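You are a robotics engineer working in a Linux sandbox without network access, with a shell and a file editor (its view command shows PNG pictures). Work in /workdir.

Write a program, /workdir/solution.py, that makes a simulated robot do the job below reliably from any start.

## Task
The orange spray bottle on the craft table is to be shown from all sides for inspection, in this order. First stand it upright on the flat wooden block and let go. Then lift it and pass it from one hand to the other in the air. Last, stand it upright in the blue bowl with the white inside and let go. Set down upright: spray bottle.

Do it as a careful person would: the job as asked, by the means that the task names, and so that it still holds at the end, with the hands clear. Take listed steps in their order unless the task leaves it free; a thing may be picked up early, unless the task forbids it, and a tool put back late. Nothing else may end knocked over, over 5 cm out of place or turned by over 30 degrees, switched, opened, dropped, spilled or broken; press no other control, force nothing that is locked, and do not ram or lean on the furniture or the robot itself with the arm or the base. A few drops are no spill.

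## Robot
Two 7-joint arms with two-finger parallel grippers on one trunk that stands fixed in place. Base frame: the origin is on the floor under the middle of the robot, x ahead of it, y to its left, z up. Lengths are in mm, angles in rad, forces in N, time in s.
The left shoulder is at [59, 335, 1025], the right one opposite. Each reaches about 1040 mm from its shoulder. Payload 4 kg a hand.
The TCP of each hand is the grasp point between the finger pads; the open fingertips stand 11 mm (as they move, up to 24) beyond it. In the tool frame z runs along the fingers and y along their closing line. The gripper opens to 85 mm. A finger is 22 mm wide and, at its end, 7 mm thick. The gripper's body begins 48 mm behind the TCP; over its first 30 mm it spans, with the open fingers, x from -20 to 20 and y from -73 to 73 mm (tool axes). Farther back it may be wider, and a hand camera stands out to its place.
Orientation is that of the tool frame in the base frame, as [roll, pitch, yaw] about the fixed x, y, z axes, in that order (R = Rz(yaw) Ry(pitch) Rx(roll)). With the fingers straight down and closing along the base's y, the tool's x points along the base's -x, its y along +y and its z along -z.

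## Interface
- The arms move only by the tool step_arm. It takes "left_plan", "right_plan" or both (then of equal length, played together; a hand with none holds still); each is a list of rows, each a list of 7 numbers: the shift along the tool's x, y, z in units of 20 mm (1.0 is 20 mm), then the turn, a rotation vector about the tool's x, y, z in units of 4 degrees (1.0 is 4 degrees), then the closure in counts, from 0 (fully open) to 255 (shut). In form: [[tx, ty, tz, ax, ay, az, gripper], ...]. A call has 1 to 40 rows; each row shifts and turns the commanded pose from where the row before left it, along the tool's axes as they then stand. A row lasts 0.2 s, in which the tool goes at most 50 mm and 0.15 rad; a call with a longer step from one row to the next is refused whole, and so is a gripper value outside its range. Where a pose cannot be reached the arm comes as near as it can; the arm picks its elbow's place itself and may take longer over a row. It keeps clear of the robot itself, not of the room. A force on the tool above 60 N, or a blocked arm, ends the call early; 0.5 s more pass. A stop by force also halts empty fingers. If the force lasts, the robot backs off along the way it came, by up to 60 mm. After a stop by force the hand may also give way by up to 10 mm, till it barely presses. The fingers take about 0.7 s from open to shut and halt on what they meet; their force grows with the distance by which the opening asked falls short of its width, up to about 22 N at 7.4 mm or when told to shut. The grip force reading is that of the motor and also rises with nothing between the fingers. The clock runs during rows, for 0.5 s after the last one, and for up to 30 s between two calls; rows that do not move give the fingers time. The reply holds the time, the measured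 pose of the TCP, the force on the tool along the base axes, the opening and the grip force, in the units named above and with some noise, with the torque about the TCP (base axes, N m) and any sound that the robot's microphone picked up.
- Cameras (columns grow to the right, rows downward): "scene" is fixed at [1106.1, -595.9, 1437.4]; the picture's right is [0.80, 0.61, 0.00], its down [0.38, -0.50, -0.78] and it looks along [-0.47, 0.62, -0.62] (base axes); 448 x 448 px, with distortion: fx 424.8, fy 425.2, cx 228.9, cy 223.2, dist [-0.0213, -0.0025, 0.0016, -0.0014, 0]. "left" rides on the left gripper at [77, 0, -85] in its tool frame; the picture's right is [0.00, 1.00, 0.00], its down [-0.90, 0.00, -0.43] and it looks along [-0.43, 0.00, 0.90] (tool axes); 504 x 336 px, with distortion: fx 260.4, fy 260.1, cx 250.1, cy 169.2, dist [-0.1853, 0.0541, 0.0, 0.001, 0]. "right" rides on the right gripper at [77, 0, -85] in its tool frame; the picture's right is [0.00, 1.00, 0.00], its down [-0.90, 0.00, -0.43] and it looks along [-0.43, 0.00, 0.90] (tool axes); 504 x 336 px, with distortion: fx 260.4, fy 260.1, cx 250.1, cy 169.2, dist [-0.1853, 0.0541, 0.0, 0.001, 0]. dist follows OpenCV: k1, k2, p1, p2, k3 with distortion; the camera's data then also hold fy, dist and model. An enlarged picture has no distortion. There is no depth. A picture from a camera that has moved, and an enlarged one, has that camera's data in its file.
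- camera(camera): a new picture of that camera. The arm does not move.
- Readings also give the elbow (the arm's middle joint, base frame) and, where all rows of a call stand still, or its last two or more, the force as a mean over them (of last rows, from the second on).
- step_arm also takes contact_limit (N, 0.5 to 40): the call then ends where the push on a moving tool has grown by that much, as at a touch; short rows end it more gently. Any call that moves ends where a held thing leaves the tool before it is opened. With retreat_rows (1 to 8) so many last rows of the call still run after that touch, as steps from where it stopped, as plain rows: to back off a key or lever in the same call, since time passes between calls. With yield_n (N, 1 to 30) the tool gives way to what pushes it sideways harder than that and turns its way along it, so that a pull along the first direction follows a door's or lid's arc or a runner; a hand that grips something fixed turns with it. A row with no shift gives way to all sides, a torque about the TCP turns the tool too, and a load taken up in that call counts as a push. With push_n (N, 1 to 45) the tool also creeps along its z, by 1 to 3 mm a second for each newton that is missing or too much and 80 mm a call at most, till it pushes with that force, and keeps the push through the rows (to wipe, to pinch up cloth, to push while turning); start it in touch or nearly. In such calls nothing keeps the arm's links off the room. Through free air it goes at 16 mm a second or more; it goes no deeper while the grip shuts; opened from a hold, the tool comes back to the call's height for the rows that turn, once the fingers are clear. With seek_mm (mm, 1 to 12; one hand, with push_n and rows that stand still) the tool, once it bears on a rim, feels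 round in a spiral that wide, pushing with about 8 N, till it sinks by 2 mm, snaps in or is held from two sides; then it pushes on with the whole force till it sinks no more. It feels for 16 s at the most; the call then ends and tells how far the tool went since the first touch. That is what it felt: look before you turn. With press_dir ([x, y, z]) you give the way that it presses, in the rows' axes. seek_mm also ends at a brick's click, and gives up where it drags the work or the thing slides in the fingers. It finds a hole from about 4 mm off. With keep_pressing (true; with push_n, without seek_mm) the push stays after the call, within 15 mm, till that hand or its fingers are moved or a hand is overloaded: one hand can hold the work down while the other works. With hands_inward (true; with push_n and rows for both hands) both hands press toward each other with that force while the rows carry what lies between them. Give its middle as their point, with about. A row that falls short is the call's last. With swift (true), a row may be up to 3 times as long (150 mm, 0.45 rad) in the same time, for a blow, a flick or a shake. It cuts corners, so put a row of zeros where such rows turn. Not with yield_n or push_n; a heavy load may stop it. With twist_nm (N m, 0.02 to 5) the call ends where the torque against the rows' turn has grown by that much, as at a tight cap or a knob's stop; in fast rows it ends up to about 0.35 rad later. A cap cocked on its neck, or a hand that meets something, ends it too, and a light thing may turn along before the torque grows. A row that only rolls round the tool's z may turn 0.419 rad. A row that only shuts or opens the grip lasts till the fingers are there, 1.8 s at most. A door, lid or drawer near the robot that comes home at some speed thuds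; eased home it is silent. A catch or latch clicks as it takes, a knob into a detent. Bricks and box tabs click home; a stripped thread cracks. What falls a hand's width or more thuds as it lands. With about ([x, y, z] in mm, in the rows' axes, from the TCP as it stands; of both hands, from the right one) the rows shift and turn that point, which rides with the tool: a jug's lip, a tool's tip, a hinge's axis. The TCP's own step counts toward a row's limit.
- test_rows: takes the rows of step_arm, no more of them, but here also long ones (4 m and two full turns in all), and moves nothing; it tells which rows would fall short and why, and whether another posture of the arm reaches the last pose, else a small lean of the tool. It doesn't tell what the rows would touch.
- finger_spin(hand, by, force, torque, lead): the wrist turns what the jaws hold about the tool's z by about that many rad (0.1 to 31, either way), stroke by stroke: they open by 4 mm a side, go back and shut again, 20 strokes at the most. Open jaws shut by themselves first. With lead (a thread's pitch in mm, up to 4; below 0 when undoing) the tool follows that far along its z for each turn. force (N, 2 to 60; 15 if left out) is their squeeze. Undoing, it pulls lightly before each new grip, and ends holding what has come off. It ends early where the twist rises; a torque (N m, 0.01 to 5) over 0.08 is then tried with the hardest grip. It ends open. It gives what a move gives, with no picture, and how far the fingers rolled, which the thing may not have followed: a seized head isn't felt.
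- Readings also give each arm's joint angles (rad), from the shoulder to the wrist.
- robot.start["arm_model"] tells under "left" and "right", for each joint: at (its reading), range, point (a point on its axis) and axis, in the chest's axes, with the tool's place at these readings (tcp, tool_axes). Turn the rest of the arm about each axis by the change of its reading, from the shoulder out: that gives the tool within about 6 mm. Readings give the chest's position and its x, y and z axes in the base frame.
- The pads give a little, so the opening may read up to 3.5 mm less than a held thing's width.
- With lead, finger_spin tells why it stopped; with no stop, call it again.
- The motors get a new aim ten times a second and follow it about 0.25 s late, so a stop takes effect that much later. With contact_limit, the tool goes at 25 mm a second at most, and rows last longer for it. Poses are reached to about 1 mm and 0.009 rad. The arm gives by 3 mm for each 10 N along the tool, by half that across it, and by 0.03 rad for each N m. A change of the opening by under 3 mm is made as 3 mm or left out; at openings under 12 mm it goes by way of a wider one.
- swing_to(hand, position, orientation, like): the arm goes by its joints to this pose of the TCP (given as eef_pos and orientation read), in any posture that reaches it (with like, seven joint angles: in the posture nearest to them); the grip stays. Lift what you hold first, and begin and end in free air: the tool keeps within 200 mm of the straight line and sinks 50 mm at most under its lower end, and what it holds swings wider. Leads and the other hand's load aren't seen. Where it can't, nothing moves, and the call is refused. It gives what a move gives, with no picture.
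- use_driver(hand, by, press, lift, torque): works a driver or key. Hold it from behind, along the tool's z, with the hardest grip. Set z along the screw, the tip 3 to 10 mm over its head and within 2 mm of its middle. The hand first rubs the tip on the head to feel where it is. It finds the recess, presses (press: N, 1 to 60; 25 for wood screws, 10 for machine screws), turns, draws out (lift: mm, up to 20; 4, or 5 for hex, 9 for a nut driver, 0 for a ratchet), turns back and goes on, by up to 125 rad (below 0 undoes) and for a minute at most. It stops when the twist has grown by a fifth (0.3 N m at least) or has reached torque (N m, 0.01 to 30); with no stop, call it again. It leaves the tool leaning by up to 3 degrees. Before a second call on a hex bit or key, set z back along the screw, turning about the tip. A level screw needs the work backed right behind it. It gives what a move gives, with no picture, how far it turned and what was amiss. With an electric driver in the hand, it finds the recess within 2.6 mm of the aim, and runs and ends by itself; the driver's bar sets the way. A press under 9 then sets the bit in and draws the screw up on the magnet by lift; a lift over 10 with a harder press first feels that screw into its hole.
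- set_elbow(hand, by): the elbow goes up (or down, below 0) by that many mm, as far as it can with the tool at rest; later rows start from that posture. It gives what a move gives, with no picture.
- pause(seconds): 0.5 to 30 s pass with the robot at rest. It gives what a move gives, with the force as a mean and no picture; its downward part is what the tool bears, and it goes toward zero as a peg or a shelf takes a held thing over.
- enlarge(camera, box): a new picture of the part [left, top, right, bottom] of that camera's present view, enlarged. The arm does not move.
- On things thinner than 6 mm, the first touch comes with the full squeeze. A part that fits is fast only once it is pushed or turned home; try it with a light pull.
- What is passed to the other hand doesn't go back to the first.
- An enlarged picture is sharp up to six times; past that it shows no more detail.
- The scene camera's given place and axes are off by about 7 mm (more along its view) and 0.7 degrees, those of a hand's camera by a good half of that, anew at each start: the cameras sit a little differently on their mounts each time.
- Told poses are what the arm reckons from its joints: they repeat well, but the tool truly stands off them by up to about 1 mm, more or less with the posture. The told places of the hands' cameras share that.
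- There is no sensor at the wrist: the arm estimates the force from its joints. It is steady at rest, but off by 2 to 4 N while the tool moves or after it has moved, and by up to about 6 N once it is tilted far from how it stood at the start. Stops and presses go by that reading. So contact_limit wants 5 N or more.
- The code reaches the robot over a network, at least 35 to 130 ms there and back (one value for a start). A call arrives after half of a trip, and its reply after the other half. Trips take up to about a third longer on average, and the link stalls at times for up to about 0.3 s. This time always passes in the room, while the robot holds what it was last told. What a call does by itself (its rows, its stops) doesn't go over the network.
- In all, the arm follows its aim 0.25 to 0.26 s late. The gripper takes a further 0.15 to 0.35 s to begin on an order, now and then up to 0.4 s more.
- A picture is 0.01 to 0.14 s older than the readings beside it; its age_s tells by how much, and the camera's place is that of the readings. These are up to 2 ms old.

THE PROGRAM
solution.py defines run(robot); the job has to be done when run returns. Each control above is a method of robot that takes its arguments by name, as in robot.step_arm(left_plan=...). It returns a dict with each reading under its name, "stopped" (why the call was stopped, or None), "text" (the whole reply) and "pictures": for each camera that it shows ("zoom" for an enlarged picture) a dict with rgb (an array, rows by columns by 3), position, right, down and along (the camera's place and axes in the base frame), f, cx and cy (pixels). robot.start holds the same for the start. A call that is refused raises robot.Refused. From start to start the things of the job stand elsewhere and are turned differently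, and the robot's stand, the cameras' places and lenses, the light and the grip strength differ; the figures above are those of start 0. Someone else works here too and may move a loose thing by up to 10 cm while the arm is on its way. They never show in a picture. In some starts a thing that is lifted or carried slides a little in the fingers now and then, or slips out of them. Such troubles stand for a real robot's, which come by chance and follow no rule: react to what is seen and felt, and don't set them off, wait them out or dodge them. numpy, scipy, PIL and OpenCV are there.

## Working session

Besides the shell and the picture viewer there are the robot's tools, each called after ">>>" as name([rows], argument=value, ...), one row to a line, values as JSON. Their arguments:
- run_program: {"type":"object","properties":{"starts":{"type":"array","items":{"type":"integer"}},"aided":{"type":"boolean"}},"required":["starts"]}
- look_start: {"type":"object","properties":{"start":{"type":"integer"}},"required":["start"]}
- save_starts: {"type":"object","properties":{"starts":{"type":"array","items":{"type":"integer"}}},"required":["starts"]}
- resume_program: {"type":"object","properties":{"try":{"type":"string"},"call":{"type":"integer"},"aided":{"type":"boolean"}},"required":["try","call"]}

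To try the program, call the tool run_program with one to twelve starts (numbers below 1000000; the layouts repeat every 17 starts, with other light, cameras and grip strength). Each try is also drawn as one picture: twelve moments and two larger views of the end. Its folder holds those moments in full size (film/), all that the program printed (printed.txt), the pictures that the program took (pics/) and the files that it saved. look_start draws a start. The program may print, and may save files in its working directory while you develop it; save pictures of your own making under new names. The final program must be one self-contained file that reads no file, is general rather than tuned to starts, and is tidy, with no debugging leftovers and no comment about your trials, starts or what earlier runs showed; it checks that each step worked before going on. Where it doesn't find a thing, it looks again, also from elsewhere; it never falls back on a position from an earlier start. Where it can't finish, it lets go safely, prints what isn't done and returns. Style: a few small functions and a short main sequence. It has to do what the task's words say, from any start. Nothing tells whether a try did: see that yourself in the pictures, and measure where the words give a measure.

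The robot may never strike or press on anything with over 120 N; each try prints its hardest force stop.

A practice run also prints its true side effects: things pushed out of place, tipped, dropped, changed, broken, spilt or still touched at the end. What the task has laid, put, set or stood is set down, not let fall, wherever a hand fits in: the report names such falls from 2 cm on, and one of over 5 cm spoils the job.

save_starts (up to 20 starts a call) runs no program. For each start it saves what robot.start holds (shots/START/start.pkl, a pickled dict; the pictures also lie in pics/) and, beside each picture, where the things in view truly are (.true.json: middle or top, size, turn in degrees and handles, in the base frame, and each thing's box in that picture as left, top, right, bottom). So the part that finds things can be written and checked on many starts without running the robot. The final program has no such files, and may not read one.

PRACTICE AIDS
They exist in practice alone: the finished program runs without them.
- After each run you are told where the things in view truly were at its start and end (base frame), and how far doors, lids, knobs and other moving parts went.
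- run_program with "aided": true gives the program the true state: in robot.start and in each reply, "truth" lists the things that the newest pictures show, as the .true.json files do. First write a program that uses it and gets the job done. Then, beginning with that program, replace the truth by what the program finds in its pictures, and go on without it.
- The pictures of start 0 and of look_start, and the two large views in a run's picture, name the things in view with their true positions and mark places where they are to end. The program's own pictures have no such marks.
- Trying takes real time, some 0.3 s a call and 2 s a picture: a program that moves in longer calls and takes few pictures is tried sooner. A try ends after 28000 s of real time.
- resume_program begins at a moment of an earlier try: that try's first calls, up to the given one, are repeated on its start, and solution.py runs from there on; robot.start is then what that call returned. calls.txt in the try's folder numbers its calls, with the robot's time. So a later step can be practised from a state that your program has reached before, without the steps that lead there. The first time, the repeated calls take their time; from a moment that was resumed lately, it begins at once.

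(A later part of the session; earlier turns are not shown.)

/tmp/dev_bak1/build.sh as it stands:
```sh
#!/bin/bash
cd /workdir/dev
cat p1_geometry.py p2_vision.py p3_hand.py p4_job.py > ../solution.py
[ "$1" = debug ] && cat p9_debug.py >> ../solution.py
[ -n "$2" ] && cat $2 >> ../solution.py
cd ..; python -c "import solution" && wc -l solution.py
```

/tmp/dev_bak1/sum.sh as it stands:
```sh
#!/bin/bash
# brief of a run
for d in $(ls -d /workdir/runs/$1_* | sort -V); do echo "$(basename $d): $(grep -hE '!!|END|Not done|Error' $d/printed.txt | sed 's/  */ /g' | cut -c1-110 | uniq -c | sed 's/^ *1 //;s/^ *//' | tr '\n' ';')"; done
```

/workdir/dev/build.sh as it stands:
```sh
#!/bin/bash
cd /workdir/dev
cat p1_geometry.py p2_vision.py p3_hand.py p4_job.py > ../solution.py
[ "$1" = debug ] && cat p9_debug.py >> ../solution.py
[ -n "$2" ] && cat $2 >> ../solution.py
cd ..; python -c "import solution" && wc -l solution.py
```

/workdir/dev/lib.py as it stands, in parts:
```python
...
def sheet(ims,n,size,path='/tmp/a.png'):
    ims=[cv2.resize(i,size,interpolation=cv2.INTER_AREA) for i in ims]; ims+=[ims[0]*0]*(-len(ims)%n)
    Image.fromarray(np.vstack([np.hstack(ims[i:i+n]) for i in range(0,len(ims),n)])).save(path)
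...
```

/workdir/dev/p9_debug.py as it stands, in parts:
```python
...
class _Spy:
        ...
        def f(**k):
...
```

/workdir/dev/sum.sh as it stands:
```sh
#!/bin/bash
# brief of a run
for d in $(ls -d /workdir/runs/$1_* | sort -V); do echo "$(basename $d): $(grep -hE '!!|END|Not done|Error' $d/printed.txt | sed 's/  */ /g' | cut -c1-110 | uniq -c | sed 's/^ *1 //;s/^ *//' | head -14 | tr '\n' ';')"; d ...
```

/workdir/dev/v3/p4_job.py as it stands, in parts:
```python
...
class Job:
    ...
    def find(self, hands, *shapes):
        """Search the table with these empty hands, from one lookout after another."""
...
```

>>> run_program(starts=[252,248,260,261,262,263,264,265,266,267,268,269], aided=true)

```text
start 252: the program ran to its end; ended at 188 s after 99 calls; force stops 0; side effects: none; picture: runs/040_start252/film.png
truly, at the start (base frame, mm): small spray bottle middle [888.0, -94.0, 872.0], turned -31.0 degrees; wooden base middle [723.0, -267.0, 767.0], turned 97.0 degrees; cereal bowl middle [755.0, 72.0, 794.0], turned 38.0 degrees
truly, at the end (base frame, mm): small spray bottle middle [746.0, 72.0, 883.0], turned -29.0 degrees; wooden base middle [723.0, -267.0, 767.0], turned 97.0 degrees; cereal bowl middle [755.0, 72.0, 794.0], turned 38.0 degrees
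truly, parts that move: small spray bottle trigger turns from 0 (shut) to 20 (open) degrees: -0 at the start, -0 to -0 on the way, -0 at the end; stapler top turns from -9 (shut) to -140 (open) degrees: -8.8 at the start, -8.8 to -8.8 on the way, -8.8 at the end; staple magazine turns from -7 (shut) to 2 (open) degrees: -6.6 at the start, -6.6 to -6.6 on the way, -6.6 at the end

start 248: the program ran to its end; ended at 186 s after 99 calls; force stops 0; side effects: none; picture: runs/040_start248/film.png
truly, at the start (base frame, mm): small spray bottle middle [845.0, 92.0, 872.0], turned 136.0 degrees; wooden base middle [765.0, -297.0, 767.0], turned -111.0 degrees; cereal bowl middle [706.0, 411.0, 794.0], turned 86.0 degrees
truly, at the end (base frame, mm): small spray bottle middle [709.0, 405.0, 883.0], turned 152.0 degrees; wooden base middle [765.0, -297.0, 767.0], turned -111.0 degrees; cereal bowl middle [706.0, 411.0, 794.0], turned 86.0 degrees; small spray bottle trigger middle [733.0, 389.0, 952.0], turned to -0.0 degrees (shut 0.0, open 20.0)
truly, parts that move: small spray bottle trigger turns from 0 (shut) to 20 (open) degrees: -0 at the start, -0 to -0 on the way, -0 at the end; stapler top turns from -9 (shut) to -140 (open) degrees: -8.8 at the start, -8.8 to -8.8 on the way, -8.8 at the end; staple magazine turns from -7 (shut) to 2 (open) degrees: -6.6 at the start, -6.6 to -6.6 on the way, -6.6 at the end

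start 260: the program ran to its end; ended at 206 s after 116 calls; force stops 0; side effects: none; picture: runs/040_start260/film.png
truly, at the start (base frame, mm): small spray bottle middle [899.0, 58.0, 872.0], turned 13.0 degrees; wooden base middle [801.0, -283.0, 767.0], turned -126.0 degrees; cereal bowl middle [878.0, 373.0, 794.0], turned 32.0 degrees
truly, at the end (base frame, mm): small spray bottle middle [886.0, 373.0, 883.0], turned 169.0 degrees; wooden base middle [801.0, -283.0, 767.0], turned -126.0 degrees; cereal bowl middle [878.0, 373.0, 794.0], turned 32.0 degrees; small spray bottle trigger middle [916.0, 368.0, 951.0], turned to -0.0 degrees (shut 0.0, open 20.0)
truly, parts that move: small spray bottle trigger turns from 0 (shut) to 20 (open) degrees: -0 at the start, -0 to -0 on the way, -0 at the end; stapler top turns from -9 (shut) to -140 (open) degrees: -8.8 at the start, -8.8 to -8.8 on the way, -8.8 at the end; staple magazine turns from -7 (shut) to 2 (open) degrees: -6.6 at the start, -6.6 to -6.6 on the way, -6.6 at the end

start 261: the program ran to its end; ended at 175 s after 98 calls; force stops 0; side effects: none; picture: runs/040_start261/film.png
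truly, at the start (base frame, mm): small spray bottle middle [715.0, 101.0, 872.0], turned -87.0 degrees; wooden base middle [793.0, -81.0, 767.0], turned -4.0 degrees; cereal bowl middle [784.0, 352.0, 794.0], turned 28.0 degrees; small spray bottle trigger middle [713.0, 132.0, 940.0], turned to -0.0 degrees (shut 0.0, open 20.0)
truly, at the end (base frame, mm): small spray bottle middle [776.0, 356.0, 883.0], turned -14.0 degrees; wooden base middle [793.0, -81.0, 767.0], turned -4.0 degrees; cereal bowl middle [784.0, 352.0, 794.0], turned 28.0 degrees; small spray bottle trigger middle [747.0, 366.0, 951.0], turned to -0.0 degrees (shut 0.0, open 20.0)
truly, parts that move: small spray bottle trigger turns from 0 (shut) to 20 (open) degrees: -0 at the start, -0 to -0 on the way, -0 at the end; stapler top turns from -9 (shut) to -140 (open) degrees: -8.8 at the start, -8.8 to -8.8 on the way, -8.8 at the end; staple magazine turns from -7 (shut) to 2 (open) degrees: -6.6 at the start, -6.6 to -6.6 on the way, -6.6 at the end

start 262: the program ran to its end; ended at 177 s after 101 calls; force stops 0; side effects: none; picture: runs/040_start262/film.png
truly, at the start (base frame, mm): small spray bottle middle [794.0, 108.0, 872.0], turned 13.0 degrees; wooden base middle [736.0, -8.0, 767.0], turned -161.0 degrees; cereal bowl middle [697.0, 312.0, 794.0], turned 16.0 degrees; small spray bottle trigger middle [764.0, 101.0, 940.0], turned to -0.0 degrees (shut 0.0, open 20.0)
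truly, at the end (base frame, mm): small spray bottle middle [705.0, 310.0, 883.0], turned 161.0 degrees; wooden base middle [736.0, -8.0, 767.0], turned -161.0 degrees; cereal bowl middle [697.0, 312.0, 794.0], turned 16.0 degrees; small spray bottle trigger middle [734.0, 301.0, 951.0], turned to -0.0 degrees (shut 0.0, open 20.0)
truly, parts that move: small spray bottle trigger turns from 0 (shut) to 20 (open) degrees: -0 at the start, -0 to -0 on the way, -0 at the end; stapler top turns from -9 (shut) to -140 (open) degrees: -8.8 at the start, -8.8 to -8.8 on the way, -8.8 at the end; staple magazine turns from -7 (shut) to 2 (open) degrees: -6.6 at the start, -6.6 to -6.6 on the way, -6.6 at the end

start 263: the program ran to its end; ended at 207 s after 115 calls; force stops 0; side effects: none; picture: runs/040_start263/film.png
truly, at the start (base frame, mm): small spray bottle middle [881.0, 35.0, 872.0], turned 180.0 degrees; wooden base middle [744.0, -233.0, 767.0], turned -9.0 degrees; cereal bowl middle [841.0, 268.0, 794.0], turned -99.0 degrees
truly, at the end (base frame, mm): small spray bottle middle [832.0, 264.0, 883.0], turned -10.0 degrees; wooden base middle [744.0, -233.0, 767.0], turned -9.0 degrees; cereal bowl middle [841.0, 268.0, 794.0], turned -99.0 degrees; small spray bottle trigger middle [801.0, 265.0, 951.0], turned to -0.0 degrees (shut 0.0, open 20.0)
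truly, parts that move: small spray bottle trigger turns from 0 (shut) to 20 (open) degrees: -0 at the start, -0 to -0 on the way, -0 at the end; stapler top turns from -9 (shut) to -140 (open) degrees: -8.8 at the start, -8.8 to -8.8 on the way, -8.8 at the end; staple magazine turns from -7 (shut) to 2 (open) degrees: -6.6 at the start, -6.6 to -6.6 on the way, -6.6 at the end

start 264: the program ran to its end; ended at 193 s after 99 calls; force stops 0; side effects: none; picture: runs/040_start264/film.png
truly, at the start (base frame, mm): small spray bottle middle [724.0, 13.0, 872.0], turned 90.0 degrees; wooden base middle [886.0, -175.0, 767.0], turned 72.0 degrees; cereal bowl middle [869.0, 473.0, 794.0], turned 70.0 degrees; small spray bottle trigger middle [724.0, -18.0, 940.0], turned to -0.0 degrees (shut 0.0, open 20.0)
truly, at the end (base frame, mm): small spray bottle middle [877.0, 470.0, 883.0], turned 177.0 degrees; wooden base middle [886.0, -175.0, 767.0], turned 72.0 degrees; cereal bowl middle [869.0, 473.0, 794.0], turned 70.0 degrees; small spray bottle trigger middle [907.0, 466.0, 951.0], turned to -0.0 degrees (shut 0.0, open 20.0)
truly, parts that move: small spray bottle trigger turns from 0 (shut) to 20 (open) degrees: -0 at the start, -0 to -0 on the way, -0 at the end; stapler top turns from -9 (shut) to -140 (open) degrees: -8.8 at the start, -8.8 to -8.8 on the way, -8.8 at the end; staple magazine turns from -7 (shut) to 2 (open) degrees: -6.6 at the start, -6.6 to -6.6 on the way, -6.6 at the end

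start 265: the program ran to its end; ended at 185 s after 98 calls; force stops 0; side effects: none; picture: runs/040_start265/film.png
truly, at the start (base frame, mm): small spray bottle middle [845.0, 92.0, 872.0], turned 136.0 degrees; wooden base middle [765.0, -297.0, 767.0], turned -111.0 degrees; cereal bowl middle [706.0, 411.0, 794.0], turned 86.0 degrees
truly, at the end (base frame, mm): small spray bottle middle [698.0, 414.0, 883.0], turned -18.0 degrees; wooden base middle [765.0, -297.0, 767.0], turned -111.0 degrees; cereal bowl middle [706.0, 411.0, 794.0], turned 86.0 degrees; small spray bottle trigger middle [669.0, 425.0, 951.0], turned to -0.0 degrees (shut 0.0, open 20.0)
truly, parts that move: small spray bottle trigger turns from 0 (shut) to 20 (open) degrees: -0 at the start, -0 to -0 on the way, -0 at the end; stapler top turns from -9 (shut) to -140 (open) degrees: -8.8 at the start, -8.8 to -8.8 on the way, -8.8 at the end; staple magazine turns from -7 (shut) to 2 (open) degrees: -6.6 at the start, -6.6 to -6.6 on the way, -6.6 at the end

start 266: the program ran to its end; ended at 194 s after 114 calls; force stops 0; side effects: none; picture: runs/040_start266/film.png
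truly, at the start (base frame, mm): small spray bottle middle [920.0, 3.0, 872.0], turned -92.0 degrees; wooden base middle [887.0, -142.0, 767.0], turned -43.0 degrees; cereal bowl middle [749.0, 84.0, 794.0], turned -79.0 degrees
truly, at the end (base frame, mm): small spray bottle middle [741.0, 85.0, 883.0], turned -24.0 degrees; wooden base middle [887.0, -142.0, 767.0], turned -43.0 degrees; cereal bowl middle [749.0, 84.0, 794.0], turned -79.0 degrees
truly, parts that move: small spray bottle trigger turns from 0 (shut) to 20 (open) degrees: -0 at the start, -0 to -0 on the way, -0 at the end; stapler top turns from -9 (shut) to -140 (open) degrees: -8.8 at the start, -8.8 to -8.8 on the way, -8.8 at the end; staple magazine turns from -7 (shut) to 2 (open) degrees: -6.6 at the start, -6.6 to -6.6 on the way, -6.6 at the end

start 267: the program ran to its end; ended at 210 s after 115 calls; force stops 0; side effects: none; picture: runs/040_start267/film.png
truly, at the start (base frame, mm): small spray bottle middle [856.0, 78.0, 872.0], turned -39.0 degrees; wooden base middle [721.0, -173.0, 767.0], turned -102.0 degrees; cereal bowl middle [774.0, 380.0, 794.0], turned 121.0 degrees
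truly, at the end (base frame, mm): small spray bottle middle [766.0, 384.0, 883.0], turned -8.0 degrees; wooden base middle [721.0, -173.0, 767.0], turned -102.0 degrees; cereal bowl middle [774.0, 380.0, 794.0], turned 121.0 degrees; small spray bottle trigger middle [735.0, 389.0, 951.0], turned to -0.0 degrees (shut 0.0, open 20.0)
truly, parts that move: small spray bottle trigger turns from 0 (shut) to 20 (open) degrees: -0 at the start, -0 to -0 on the way, -0 at the end; stapler top turns from -9 (shut) to -140 (open) degrees: -8.8 at the start, -8.8 to -8.8 on the way, -8.8 at the end; staple magazine turns from -7 (shut) to 2 (open) degrees: -6.6 at the start, -6.6 to -6.6 on the way, -6.6 at the end; pupil of eye two turns from 0 (shut) to 360 (open) degrees: 0 at the start, 0 to 0 on the way, 0 at the end

start 268: the program ran to its end; ended at 166 s after 98 calls; force stops 0; side effects: none; picture: runs/040_start268/film.png
truly, at the start (base frame, mm): small spray bottle middle [758.0, -181.0, 872.0], turned -111.0 degrees; wooden base middle [722.0, -318.0, 767.0], turned -88.0 degrees; cereal bowl middle [869.0, 248.0, 794.0], turned -7.0 degrees; small spray bottle trigger middle [769.0, -153.0, 940.0], turned to -0.0 degrees (shut 0.0, open 20.0)
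truly, at the end (base frame, mm): small spray bottle middle [861.0, 250.0, 883.0], turned -27.0 degrees; wooden base middle [722.0, -318.0, 767.0], turned -88.0 degrees; cereal bowl middle [869.0, 248.0, 794.0], turned -7.0 degrees; small spray bottle trigger middle [834.0, 262.0, 951.0], turned to -0.0 degrees (shut 0.0, open 20.0)
truly, parts that move: small spray bottle trigger turns from 0 (shut) to 20 (open) degrees: -0 at the start, -0 to -0 on the way, -0 at the end; stapler top turns from -9 (shut) to -140 (open) degrees: -8.8 at the start, -8.8 to -8.8 on the way, -8.8 at the end; staple magazine turns from -7 (shut) to 2 (open) degrees: -6.6 at the start, -6.6 to -6.6 on the way, -6.6 at the end

start 269: the program ran to its end; ended at 189 s after 99 calls; force stops 0; side effects: none; picture: runs/040_start269/film.png
truly, at the start (base frame, mm): small spray bottle middle [888.0, -94.0, 872.0], turned -31.0 degrees; wooden base middle [723.0, -267.0, 767.0], turned 97.0 degrees; cereal bowl middle [755.0, 72.0, 794.0], turned 38.0 degrees
truly, at the end (base frame, mm): small spray bottle middle [745.0, 73.0, 883.0], turned -25.0 degrees; wooden base middle [723.0, -267.0, 767.0], turned 97.0 degrees; cereal bowl middle [755.0, 72.0, 794.0], turned 38.0 degrees
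truly, parts that move: small spray bottle trigger turns from 0 (shut) to 20 (open) degrees: -0 at the start, -0 to -0 on the way, -0 at the end; stapler top turns from -9 (shut) to -140 (open) degrees: -8.8 at the start, -8.8 to -8.8 on the way, -8.8 at the end; staple magazine turns from -7 (shut) to 2 (open) degrees: -6.6 at the start, -6.6 to -6.6 on the way, -6.6 at the end
```

```bash
cd /workdir; dev/sum.sh 040 | cut -c1-220; cat runs/040_*/printed.txt | grep '/lower/' | sed -E 's/el \[[^]]*\] q \[[^]]*\]//; s/\.0//g; s/\. / /g; s/\/step//;s/ +/ /g;s/STOP.*/STOP/;s/^[0-9]+ set_down.lower.move//' | cut -c1-100 > /tmp/low.txt; wc -l /tmp/low.txt; grep -c STOP /tmp/low.txt; head -30 /tmp/low.txt
```

```text
040_start248: !!FREE 3 (-1.6);END done 3 real 319 cpu 12;
040_start252: !!FREE 2 (1.2);END done 3 real 315 cpu 12;
040_start260: !!LEANS+1 6 (2.6);!!FREE 1 (0.9);END done 3 real 362 cpu 13;
040_start261: !!FREE 2 (-0.2);END done 3 real 284 cpu 13;
040_start262: !!FREE 1 (0.7);END done 3 real 305 cpu 12;
040_start263: !!LEANS+1 4 (2.7);!!FREE 3 (0.3);END done 3 real 340 cpu 13;
040_start264: !!FREE 2 (0.0);END done 3 real 307 cpu 13;
040_start265: !!FREE 1 (-0.3);END done 3 real 287 cpu 13;
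040_start266: !!LEANS+1 6 (3.4);!!FREE 2 (1.3);END done 3 real 320 cpu 13;
040_start267: !!LEANS+1 7 (2.6);!!FREE 1 (0.5);END done 3 real 335 cpu 12;
040_start268: !!FREE 2 (1.6);END done 3 real 282 cpu 13;
040_start269: !!FREE 3 (1.2);END done 3 real 324 cpu 12;
28 /tmp/low.txt
28
 r 63.3 [ 759 -299 926.] op 27.7 F [-3 0 -4.] B [760, -310, 887] 67 2 STOP
 l 158.2 [706 413 924.] op 27.7 F [ 0 -4 -2.] B [713, 408, 883] 151 1 STOP
 r 68.9 [ 716 -263 923.] op 28.1 F [-0 -2 -2.] B [727, -260, 886] -123 0 STOP
 l 158.1 [750 76 916.] op 29.2 F [ 0 -4 -5.] B [748, 77, 883] -29 0 STOP
 r 64.6 [ 792 -288 925.] op 28 F [-0 -1 -3.] B [793, -288, 886] 24 0 STOP
 l 156.8 [870 372 923.] op 27.6 F [ 1 -6 1.] B [886, 368, 883] 163 0 STOP
 l 175.4 [870 373 923.] op 27.6 F [ 0 -6 0.] B [886, 371, 883] 169 0 STOP
 r 57 [785 -85 922.] op 28.1 F [-3 -1 -2.] B [800, -78, 886] -146 0 STOP
 l 147.2 [776 354 917.] op 28.8 F [ 0 -0 -1.] B [776, 354, 883] -14 1 STOP
 r 56.8 [727 -12 921.] op 28.4 F [2 1 0.] B [728, -12, 886] 28 0 STOP
 l 149.9 [691 314 921.] op 27.9 F [ 1 2 -4.] B [704, 309, 883] 161 0 STOP
 r 59.9 [ 738 -238 926.] op 27.6 F [ 2 0 -4.] B [754, -237, 887] 172 0 STOP
 l 157.3 [839 270 923.] op 27.6 F [-4 1 -2.] B [833, 271, 883] -8 0 STOP
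 l 177.1 [839 269 918.] op 28 F [-2 2 -1.] B [833, 270, 883] -10 0 STOP
 r 61.1 [ 880 -183 921.] op 28.3 F [-2 0 6.] B [881, -183, 886] 29 1 STOP
 l 162.5 [863 473 919.] op 28.3 F [-0 1 -2.] B [877, 472, 883] 177 0 STOP
 r 61.7 [ 764 -305 922.] op 28 F [ 0 0 -2.] B [775, -297, 886] -175 0 STOP
 l 157.2 [700 413 916.] op 28.8 F [-1 3 -5.] B [698, 414, 883] -18 0 STOP
 r 59.5 [ 880 -142 922.] op 28.1 F [-1 -2 1.] B [895, -138, 887] -133 1 STOP
 l 149 [746 88 916.] op 28.8 F [-2 -2 -0.] B [743, 90, 884] -28 0 STOP
 l 166.8 [746 87 920.] op 28.1 F [-2 -2 -1.] B [742, 89, 883] -24 0 STOP
 r 63.5 [ 713 -172 922.] op 28.3 F [-2 -4 -4.] B [725, -169, 886] -113 0 STOP
 l 160.2 [767 384 919.] op 28.3 F [ 0 1 -2.] B [766, 384, 884] -12 1 STOP
 l 179.3 [767 382 918.] op 28.3 F [-1 -1 -2.] B [765, 382, 883] -8 0 STOP
 r 54 [ 717 -321 922.] op 28.1 F [-0 -5 -7.] B [728, -312, 886] -126 0 STOP
 l 139 [869 249 923.] op 27.7 F [ 1 -1 -3.] B [863, 253, 884] -27 1 STOP
 r 70.1 [ 716 -265 923.] op 28.1 F [ 1 -1 -2.] B [728, -262, 886] -123 0 STOP
 l 162.3 [751 76 924.] op 27.7 F [ 0 4 -2.] B [748, 78, 884] -24 0 STOP
```

```bash
cd /workdir; dev/build.sh; cp solution.py dev/clean_v4.py; awk 'length>104' solution.py | wc -l; grep -nE 'truth|open\(|pickle' solution.py
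```

```text
860 solution.py
0
```

>>> run_program(starts=[300,301,302,303,304,305,306,307,308,309,310,311])

```text
start 300: the program ran to its end; ended at 205 s after 115 calls; force stops 0; side effects: none; picture: runs/041_start300/film.png
truly, at the start (base frame, mm): small spray bottle middle [920.0, 3.0, 872.0], turned -92.0 degrees; wooden base middle [887.0, -142.0, 767.0], turned -43.0 degrees; cereal bowl middle [749.0, 84.0, 794.0], turned -79.0 degrees
truly, at the end (base frame, mm): small spray bottle middle [740.0, 83.0, 883.0], turned -26.0 degrees; wooden base middle [887.0, -142.0, 767.0], turned -43.0 degrees; cereal bowl middle [749.0, 84.0, 794.0], turned -79.0 degrees
truly, parts that move: small spray bottle trigger turns from 0 (shut) to 20 (open) degrees: -0 at the start, -0 to -0 on the way, -0 at the end; stapler top turns from -9 (shut) to -140 (open) degrees: -8.8 at the start, -8.8 to -8.8 on the way, -8.8 at the end; staple magazine turns from -7 (shut) to 2 (open) degrees: -6.6 at the start, -6.6 to -6.6 on the way, -6.6 at the end; pupil of eye two turns from 0 (shut) to 360 (open) degrees: 0 at the start, 0 to 0 on the way, 0 at the end

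start 301: the program ran to its end; ended at 180 s after 98 calls; force stops 0; side effects: none; picture: runs/041_start301/film.png
truly, at the start (base frame, mm): small spray bottle middle [856.0, 78.0, 872.0], turned -39.0 degrees; wooden base middle [721.0, -173.0, 767.0], turned -102.0 degrees; cereal bowl middle [774.0, 380.0, 794.0], turned 121.0 degrees
truly, at the end (base frame, mm): small spray bottle middle [766.0, 383.0, 883.0], turned -12.0 degrees; wooden base middle [721.0, -173.0, 767.0], turned -102.0 degrees; cereal bowl middle [774.0, 380.0, 794.0], turned 121.0 degrees; small spray bottle trigger middle [736.0, 391.0, 951.0], turned to -0.0 degrees (shut 0.0, open 20.0)
truly, parts that move: small spray bottle trigger turns from 0 (shut) to 20 (open) degrees: -0 at the start, -0 to -0 on the way, -0 at the end; stapler top turns from -9 (shut) to -140 (open) degrees: -8.8 at the start, -8.8 to -8.8 on the way, -8.8 at the end; staple magazine turns from -7 (shut) to 2 (open) degrees: -6.6 at the start, -6.6 to -6.6 on the way, -6.6 at the end

start 302: the program ran to its end; ended at 189 s after 113 calls; force stops 0; side effects: none; picture: runs/041_start302/film.png
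truly, at the start (base frame, mm): small spray bottle middle [758.0, -181.0, 872.0], turned -111.0 degrees; wooden base middle [722.0, -318.0, 767.0], turned -88.0 degrees; cereal bowl middle [869.0, 248.0, 794.0], turned -7.0 degrees; small spray bottle trigger middle [769.0, -153.0, 940.0], turned to -0.0 degrees (shut 0.0, open 20.0)
truly, at the end (base frame, mm): small spray bottle middle [860.0, 248.0, 883.0], turned -20.0 degrees; wooden base middle [722.0, -318.0, 767.0], turned -88.0 degrees; cereal bowl middle [869.0, 248.0, 794.0], turned -7.0 degrees; small spray bottle trigger middle [831.0, 256.0, 951.0], turned to -0.0 degrees (shut 0.0, open 20.0)
truly, parts that move: small spray bottle trigger turns from 0 (shut) to 20 (open) degrees: -0 at the start, -0 to -0 on the way, -0 at the end; stapler top turns from -9 (shut) to -140 (open) degrees: -8.8 at the start, -8.8 to -8.8 on the way, -8.8 at the end; staple magazine turns from -7 (shut) to 2 (open) degrees: -6.6 at the start, -6.6 to -6.6 on the way, -6.6 at the end

start 303: the program ran to its end; ended at 196 s after 117 calls; force stops 0; side effects: none; picture: runs/041_start303/film.png
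truly, at the start (base frame, mm): small spray bottle middle [888.0, -94.0, 872.0], turned -31.0 degrees; wooden base middle [723.0, -267.0, 767.0], turned 97.0 degrees; cereal bowl middle [755.0, 72.0, 794.0], turned 38.0 degrees
truly, at the end (base frame, mm): small spray bottle middle [747.0, 74.0, 883.0], turned -27.0 degrees; wooden base middle [723.0, -267.0, 767.0], turned 97.0 degrees; cereal bowl middle [755.0, 72.0, 794.0], turned 38.0 degrees
truly, parts that move: small spray bottle trigger turns from 0 (shut) to 20 (open) degrees: -0 at the start, -0 to -0 on the way, -0 at the end; stapler top turns from -9 (shut) to -140 (open) degrees: -8.8 at the start, -8.8 to -8.8 on the way, -8.8 at the end; staple magazine turns from -7 (shut) to 2 (open) degrees: -6.6 at the start, -6.6 to -6.6 on the way, -6.6 at the end

start 304: the program ran to its end; ended at 205 s after 118 calls; force stops 0; side effects: none; picture: runs/041_start304/film.png
truly, at the start (base frame, mm): small spray bottle middle [778.0, 55.0, 872.0], turned -16.0 degrees; wooden base middle [826.0, -262.0, 767.0], turned 88.0 degrees; cereal bowl middle [853.0, 228.0, 794.0], turned -54.0 degrees; small spray bottle trigger middle [748.0, 63.0, 940.0], turned to -0.0 degrees (shut 0.0, open 20.0)
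truly, at the end (base frame, mm): small spray bottle middle [861.0, 226.0, 883.0], turned 165.0 degrees; wooden base middle [826.0, -262.0, 767.0], turned 88.0 degrees; cereal bowl middle [853.0, 228.0, 794.0], turned -54.0 degrees
truly, parts that move: small spray bottle trigger turns from 0 (shut) to 20 (open) degrees: -0 at the start, -0 to -0 on the way, -0 at the end; stapler top turns from -9 (shut) to -140 (open) degrees: -8.8 at the start, -8.8 to -8.8 on the way, -8.8 at the end; staple magazine turns from -7 (shut) to 2 (open) degrees: -6.6 at the start, -6.6 to -6.6 on the way, -6.6 at the end

start 305: the program ran to its end; ended at 215 s after 117 calls; force stops 0; side effects: none; picture: runs/041_start305/film.png
truly, at the start (base frame, mm): small spray bottle middle [855.0, -1.0, 872.0], turned 132.0 degrees; wooden base middle [885.0, -215.0, 767.0], turned -156.0 degrees; cereal bowl middle [822.0, 295.0, 794.0], turned 116.0 degrees
truly, at the end (base frame, mm): small spray bottle middle [813.0, 293.0, 883.0], turned -11.0 degrees; wooden base middle [885.0, -215.0, 767.0], turned -156.0 degrees; cereal bowl middle [822.0, 295.0, 794.0], turned 116.0 degrees; small spray bottle trigger middle [783.0, 296.0, 951.0], turned to -0.0 degrees (shut 0.0, open 20.0)
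truly, parts that move: small spray bottle trigger turns from 0 (shut) to 20 (open) degrees: -0 at the start, -0 to -0 on the way, -0 at the end; stapler top turns from -9 (shut) to -140 (open) degrees: -8.8 at the start, -8.8 to -8.8 on the way, -8.8 at the end; staple magazine turns from -7 (shut) to 2 (open) degrees: -6.6 at the start, -6.6 to -6.6 on the way, -6.6 at the end

start 306: the program ran to its end; ended at 197 s after 114 calls; force stops 0; side effects: none; picture: runs/041_start306/film.png
truly, at the start (base frame, mm): small spray bottle middle [844.0, -73.0, 872.0], turned 149.0 degrees; wooden base middle [818.0, -239.0, 767.0], turned -123.0 degrees; cereal bowl middle [851.0, 284.0, 794.0], turned 163.0 degrees
truly, at the end (base frame, mm): small spray bottle middle [844.0, 287.0, 883.0], turned -9.0 degrees; wooden base middle [818.0, -239.0, 767.0], turned -123.0 degrees; cereal bowl middle [851.0, 284.0, 794.0], turned 163.0 degrees; small spray bottle trigger middle [814.0, 292.0, 951.0], turned to -0.0 degrees (shut 0.0, open 20.0)
truly, parts that move: small spray bottle trigger turns from 0 (shut) to 20 (open) degrees: -0 at the start, -0 to -0 on the way, -0 at the end; stapler top turns from -9 (shut) to -140 (open) degrees: -8.8 at the start, -8.8 to -8.8 on the way, -8.8 at the end; staple magazine turns from -7 (shut) to 2 (open) degrees: -6.6 at the start, -6.6 to -6.6 on the way, -6.6 at the end

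start 307: the program ran to its end; ended at 203 s after 115 calls; force stops 0; side effects: none; picture: runs/041_start307/film.png
truly, at the start (base frame, mm): small spray bottle middle [769.0, 133.0, 872.0], turned 69.0 degrees; wooden base middle [907.0, -108.0, 767.0], turned 131.0 degrees; cereal bowl middle [803.0, 299.0, 794.0], turned 91.0 degrees; small spray bottle trigger middle [758.0, 104.0, 940.0], turned to -0.0 degrees (shut 0.0, open 20.0)
truly, at the end (base frame, mm): small spray bottle middle [811.0, 294.0, 883.0], turned 175.0 degrees; wooden base middle [907.0, -108.0, 767.0], turned 131.0 degrees; cereal bowl middle [803.0, 299.0, 794.0], turned 91.0 degrees; small spray bottle trigger middle [842.0, 288.0, 951.0], turned to -0.0 degrees (shut 0.0, open 20.0)
truly, parts that move: small spray bottle trigger turns from 0 (shut) to 20 (open) degrees: -0 at the start, -0 to -0 on the way, -0 at the end; stapler top turns from -9 (shut) to -140 (open) degrees: -8.8 at the start, -8.8 to -8.8 on the way, -8.8 at the end; staple magazine turns from -7 (shut) to 2 (open) degrees: -6.6 at the start, -6.6 to -6.6 on the way, -6.6 at the end

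start 308: the program ran to its end; ended at 223 s after 119 calls; force stops 0; side effects: none; picture: runs/041_start308/film.png
truly, at the start (base frame, mm): small spray bottle middle [749.0, 2.0, 872.0], turned -39.0 degrees; wooden base middle [913.0, 35.0, 767.0], turned -33.0 degrees; cereal bowl middle [771.0, 325.0, 794.0], turned -142.0 degrees; small spray bottle trigger middle [726.0, 22.0, 940.0], turned to -0.0 degrees (shut 0.0, open 20.0)
truly, at the end (base frame, mm): small spray bottle middle [780.0, 324.0, 883.0], turned 173.0 degrees; wooden base middle [913.0, 35.0, 767.0], turned -33.0 degrees; cereal bowl middle [771.0, 325.0, 794.0], turned -142.0 degrees; small spray bottle trigger middle [811.0, 320.0, 951.0], turned to -0.0 degrees (shut 0.0, open 20.0)
truly, parts that move: small spray bottle trigger turns from 0 (shut) to 20 (open) degrees: -0 at the start, -0 to -0 on the way, -0 at the end; stapler top turns from -9 (shut) to -140 (open) degrees: -8.8 at the start, -8.8 to -8.8 on the way, -8.8 at the end; staple magazine turns from -7 (shut) to 2 (open) degrees: -6.6 at the start, -6.6 to -6.6 on the way, -6.6 at the end

start 309: the program ran to its end; ended at 171 s after 98 calls; force stops 0; side effects: none; picture: runs/041_start309/film.png
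truly, at the start (base frame, mm): small spray bottle middle [756.0, -135.0, 872.0], turned -154.0 degrees; wooden base middle [756.0, -275.0, 767.0], turned 43.0 degrees; cereal bowl middle [829.0, 120.0, 794.0], turned -10.0 degrees; small spray bottle trigger middle [783.0, -122.0, 940.0], turned to -0.0 degrees (shut 0.0, open 20.0)
truly, at the end (base frame, mm): small spray bottle middle [820.0, 121.0, 883.0], turned -23.0 degrees; wooden base middle [756.0, -275.0, 767.0], turned 43.0 degrees; cereal bowl middle [829.0, 120.0, 794.0], turned -10.0 degrees
truly, parts that move: small spray bottle trigger turns from 0 (shut) to 20 (open) degrees: -0 at the start, -0 to -0 on the way, -0 at the end; stapler top turns from -9 (shut) to -140 (open) degrees: -8.8 at the start, -8.8 to -8.8 on the way, -8.8 at the end; staple magazine turns from -7 (shut) to 2 (open) degrees: -6.6 at the start, -6.6 to -6.6 on the way, -6.6 at the end; pupil of eye two turns from 0 (shut) to 360 (open) degrees: 0 at the start, 0 to 0 on the way, 0 at the end; pupil of eye one turns from 0 (shut) to 360 (open) degrees: -0.2 at the start, -0.2 to -0.2 on the way, -0.2 at the end

start 310: the program ran to its end; ended at 213 s after 115 calls; force stops 0; side effects: none; picture: runs/041_start310/film.png
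truly, at the start (base frame, mm): small spray bottle middle [805.0, 65.0, 872.0], turned 36.0 degrees; wooden base middle [919.0, -153.0, 767.0], turned 131.0 degrees; cereal bowl middle [925.0, 509.0, 794.0], turned 35.0 degrees
truly, at the end (base frame, mm): small spray bottle middle [931.0, 514.0, 883.0], turned -177.0 degrees; wooden base middle [919.0, -153.0, 767.0], turned 131.0 degrees; cereal bowl middle [924.0, 509.0, 794.0], turned 35.0 degrees; small spray bottle trigger middle [961.0, 519.0, 951.0], turned to -0.0 degrees (shut 0.0, open 20.0)
truly, parts that move: small spray bottle trigger turns from 0 (shut) to 20 (open) degrees: -0 at the start, -0 to -0 on the way, -0 at the end; stapler top turns from -9 (shut) to -140 (open) degrees: -8.8 at the start, -8.8 to -8.8 on the way, -8.8 at the end; staple magazine turns from -7 (shut) to 2 (open) degrees: -6.6 at the start, -6.6 to -6.6 on the way, -6.6 at the end

start 311: the program ran to its end; ended at 234 s after 132 calls; force stops 0; side effects: none; picture: runs/041_start311/film.png
truly, at the start (base frame, mm): small spray bottle middle [899.0, 58.0, 872.0], turned 13.0 degrees; wooden base middle [801.0, -283.0, 767.0], turned -126.0 degrees; cereal bowl middle [878.0, 373.0, 794.0], turned 32.0 degrees
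truly, at the end (base frame, mm): small spray bottle middle [887.0, 370.0, 883.0], turned 171.0 degrees; wooden base middle [801.0, -283.0, 767.0], turned -126.0 degrees; cereal bowl middle [878.0, 373.0, 794.0], turned 32.0 degrees; small spray bottle trigger middle [918.0, 364.0, 951.0], turned to -0.0 degrees (shut 0.0, open 20.0)
truly, parts that move: small spray bottle trigger turns from 0 (shut) to 20 (open) degrees: -0 at the start, -0 to -0 on the way, -0 at the end; stapler top turns from -9 (shut) to -140 (open) degrees: -8.8 at the start, -8.8 to -8.8 on the way, -8.8 at the end; staple magazine turns from -7 (shut) to 2 (open) degrees: -6.6 at the start, -6.6 to -6.6 on the way, -6.6 at the end
```

```bash
cd /workdir; wc -c runs/041_*/printed.txt | tail -1; cat > dev/sheet.py <<'E'
import sys,glob
from PIL import Image,ImageDraw
ds=sorted(glob.glob('/workdir/runs/%s_*'%sys.argv[1])); W=Image.new('RGB',(1440,160*((len(ds)+1)//2)))
for k,d in enumerate(ds):
    fs=[f for f in sorted(glob.glob(d+'/pics/*.png')) if '/000_' not in f]; kinds=''.join(f.split('_')[-1][0] for f in fs)
    sv=[i for i in range(len(fs)) if kinds[i:i+4]=='rlzz']
    hand=kinds.find('ll',sv[1]+2)+1
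    for j,i in enumerate((sv[1]+2,hand-1,sv[-1]+3)):
        im=Image.open(fs[i]).convert('RGB'); im.thumbnail((240,160)); W.paste(im,((k%2)*720+j*240,(k//2)*160))
    ImageDraw.Draw(W).text(((k%2)*720+3,(k//2)*160+3),d[-3:],fill=(255,0,0))
W.save('/tmp/sheet.png')
E
python dev/sheet.py 041
```

```text
0 total
```

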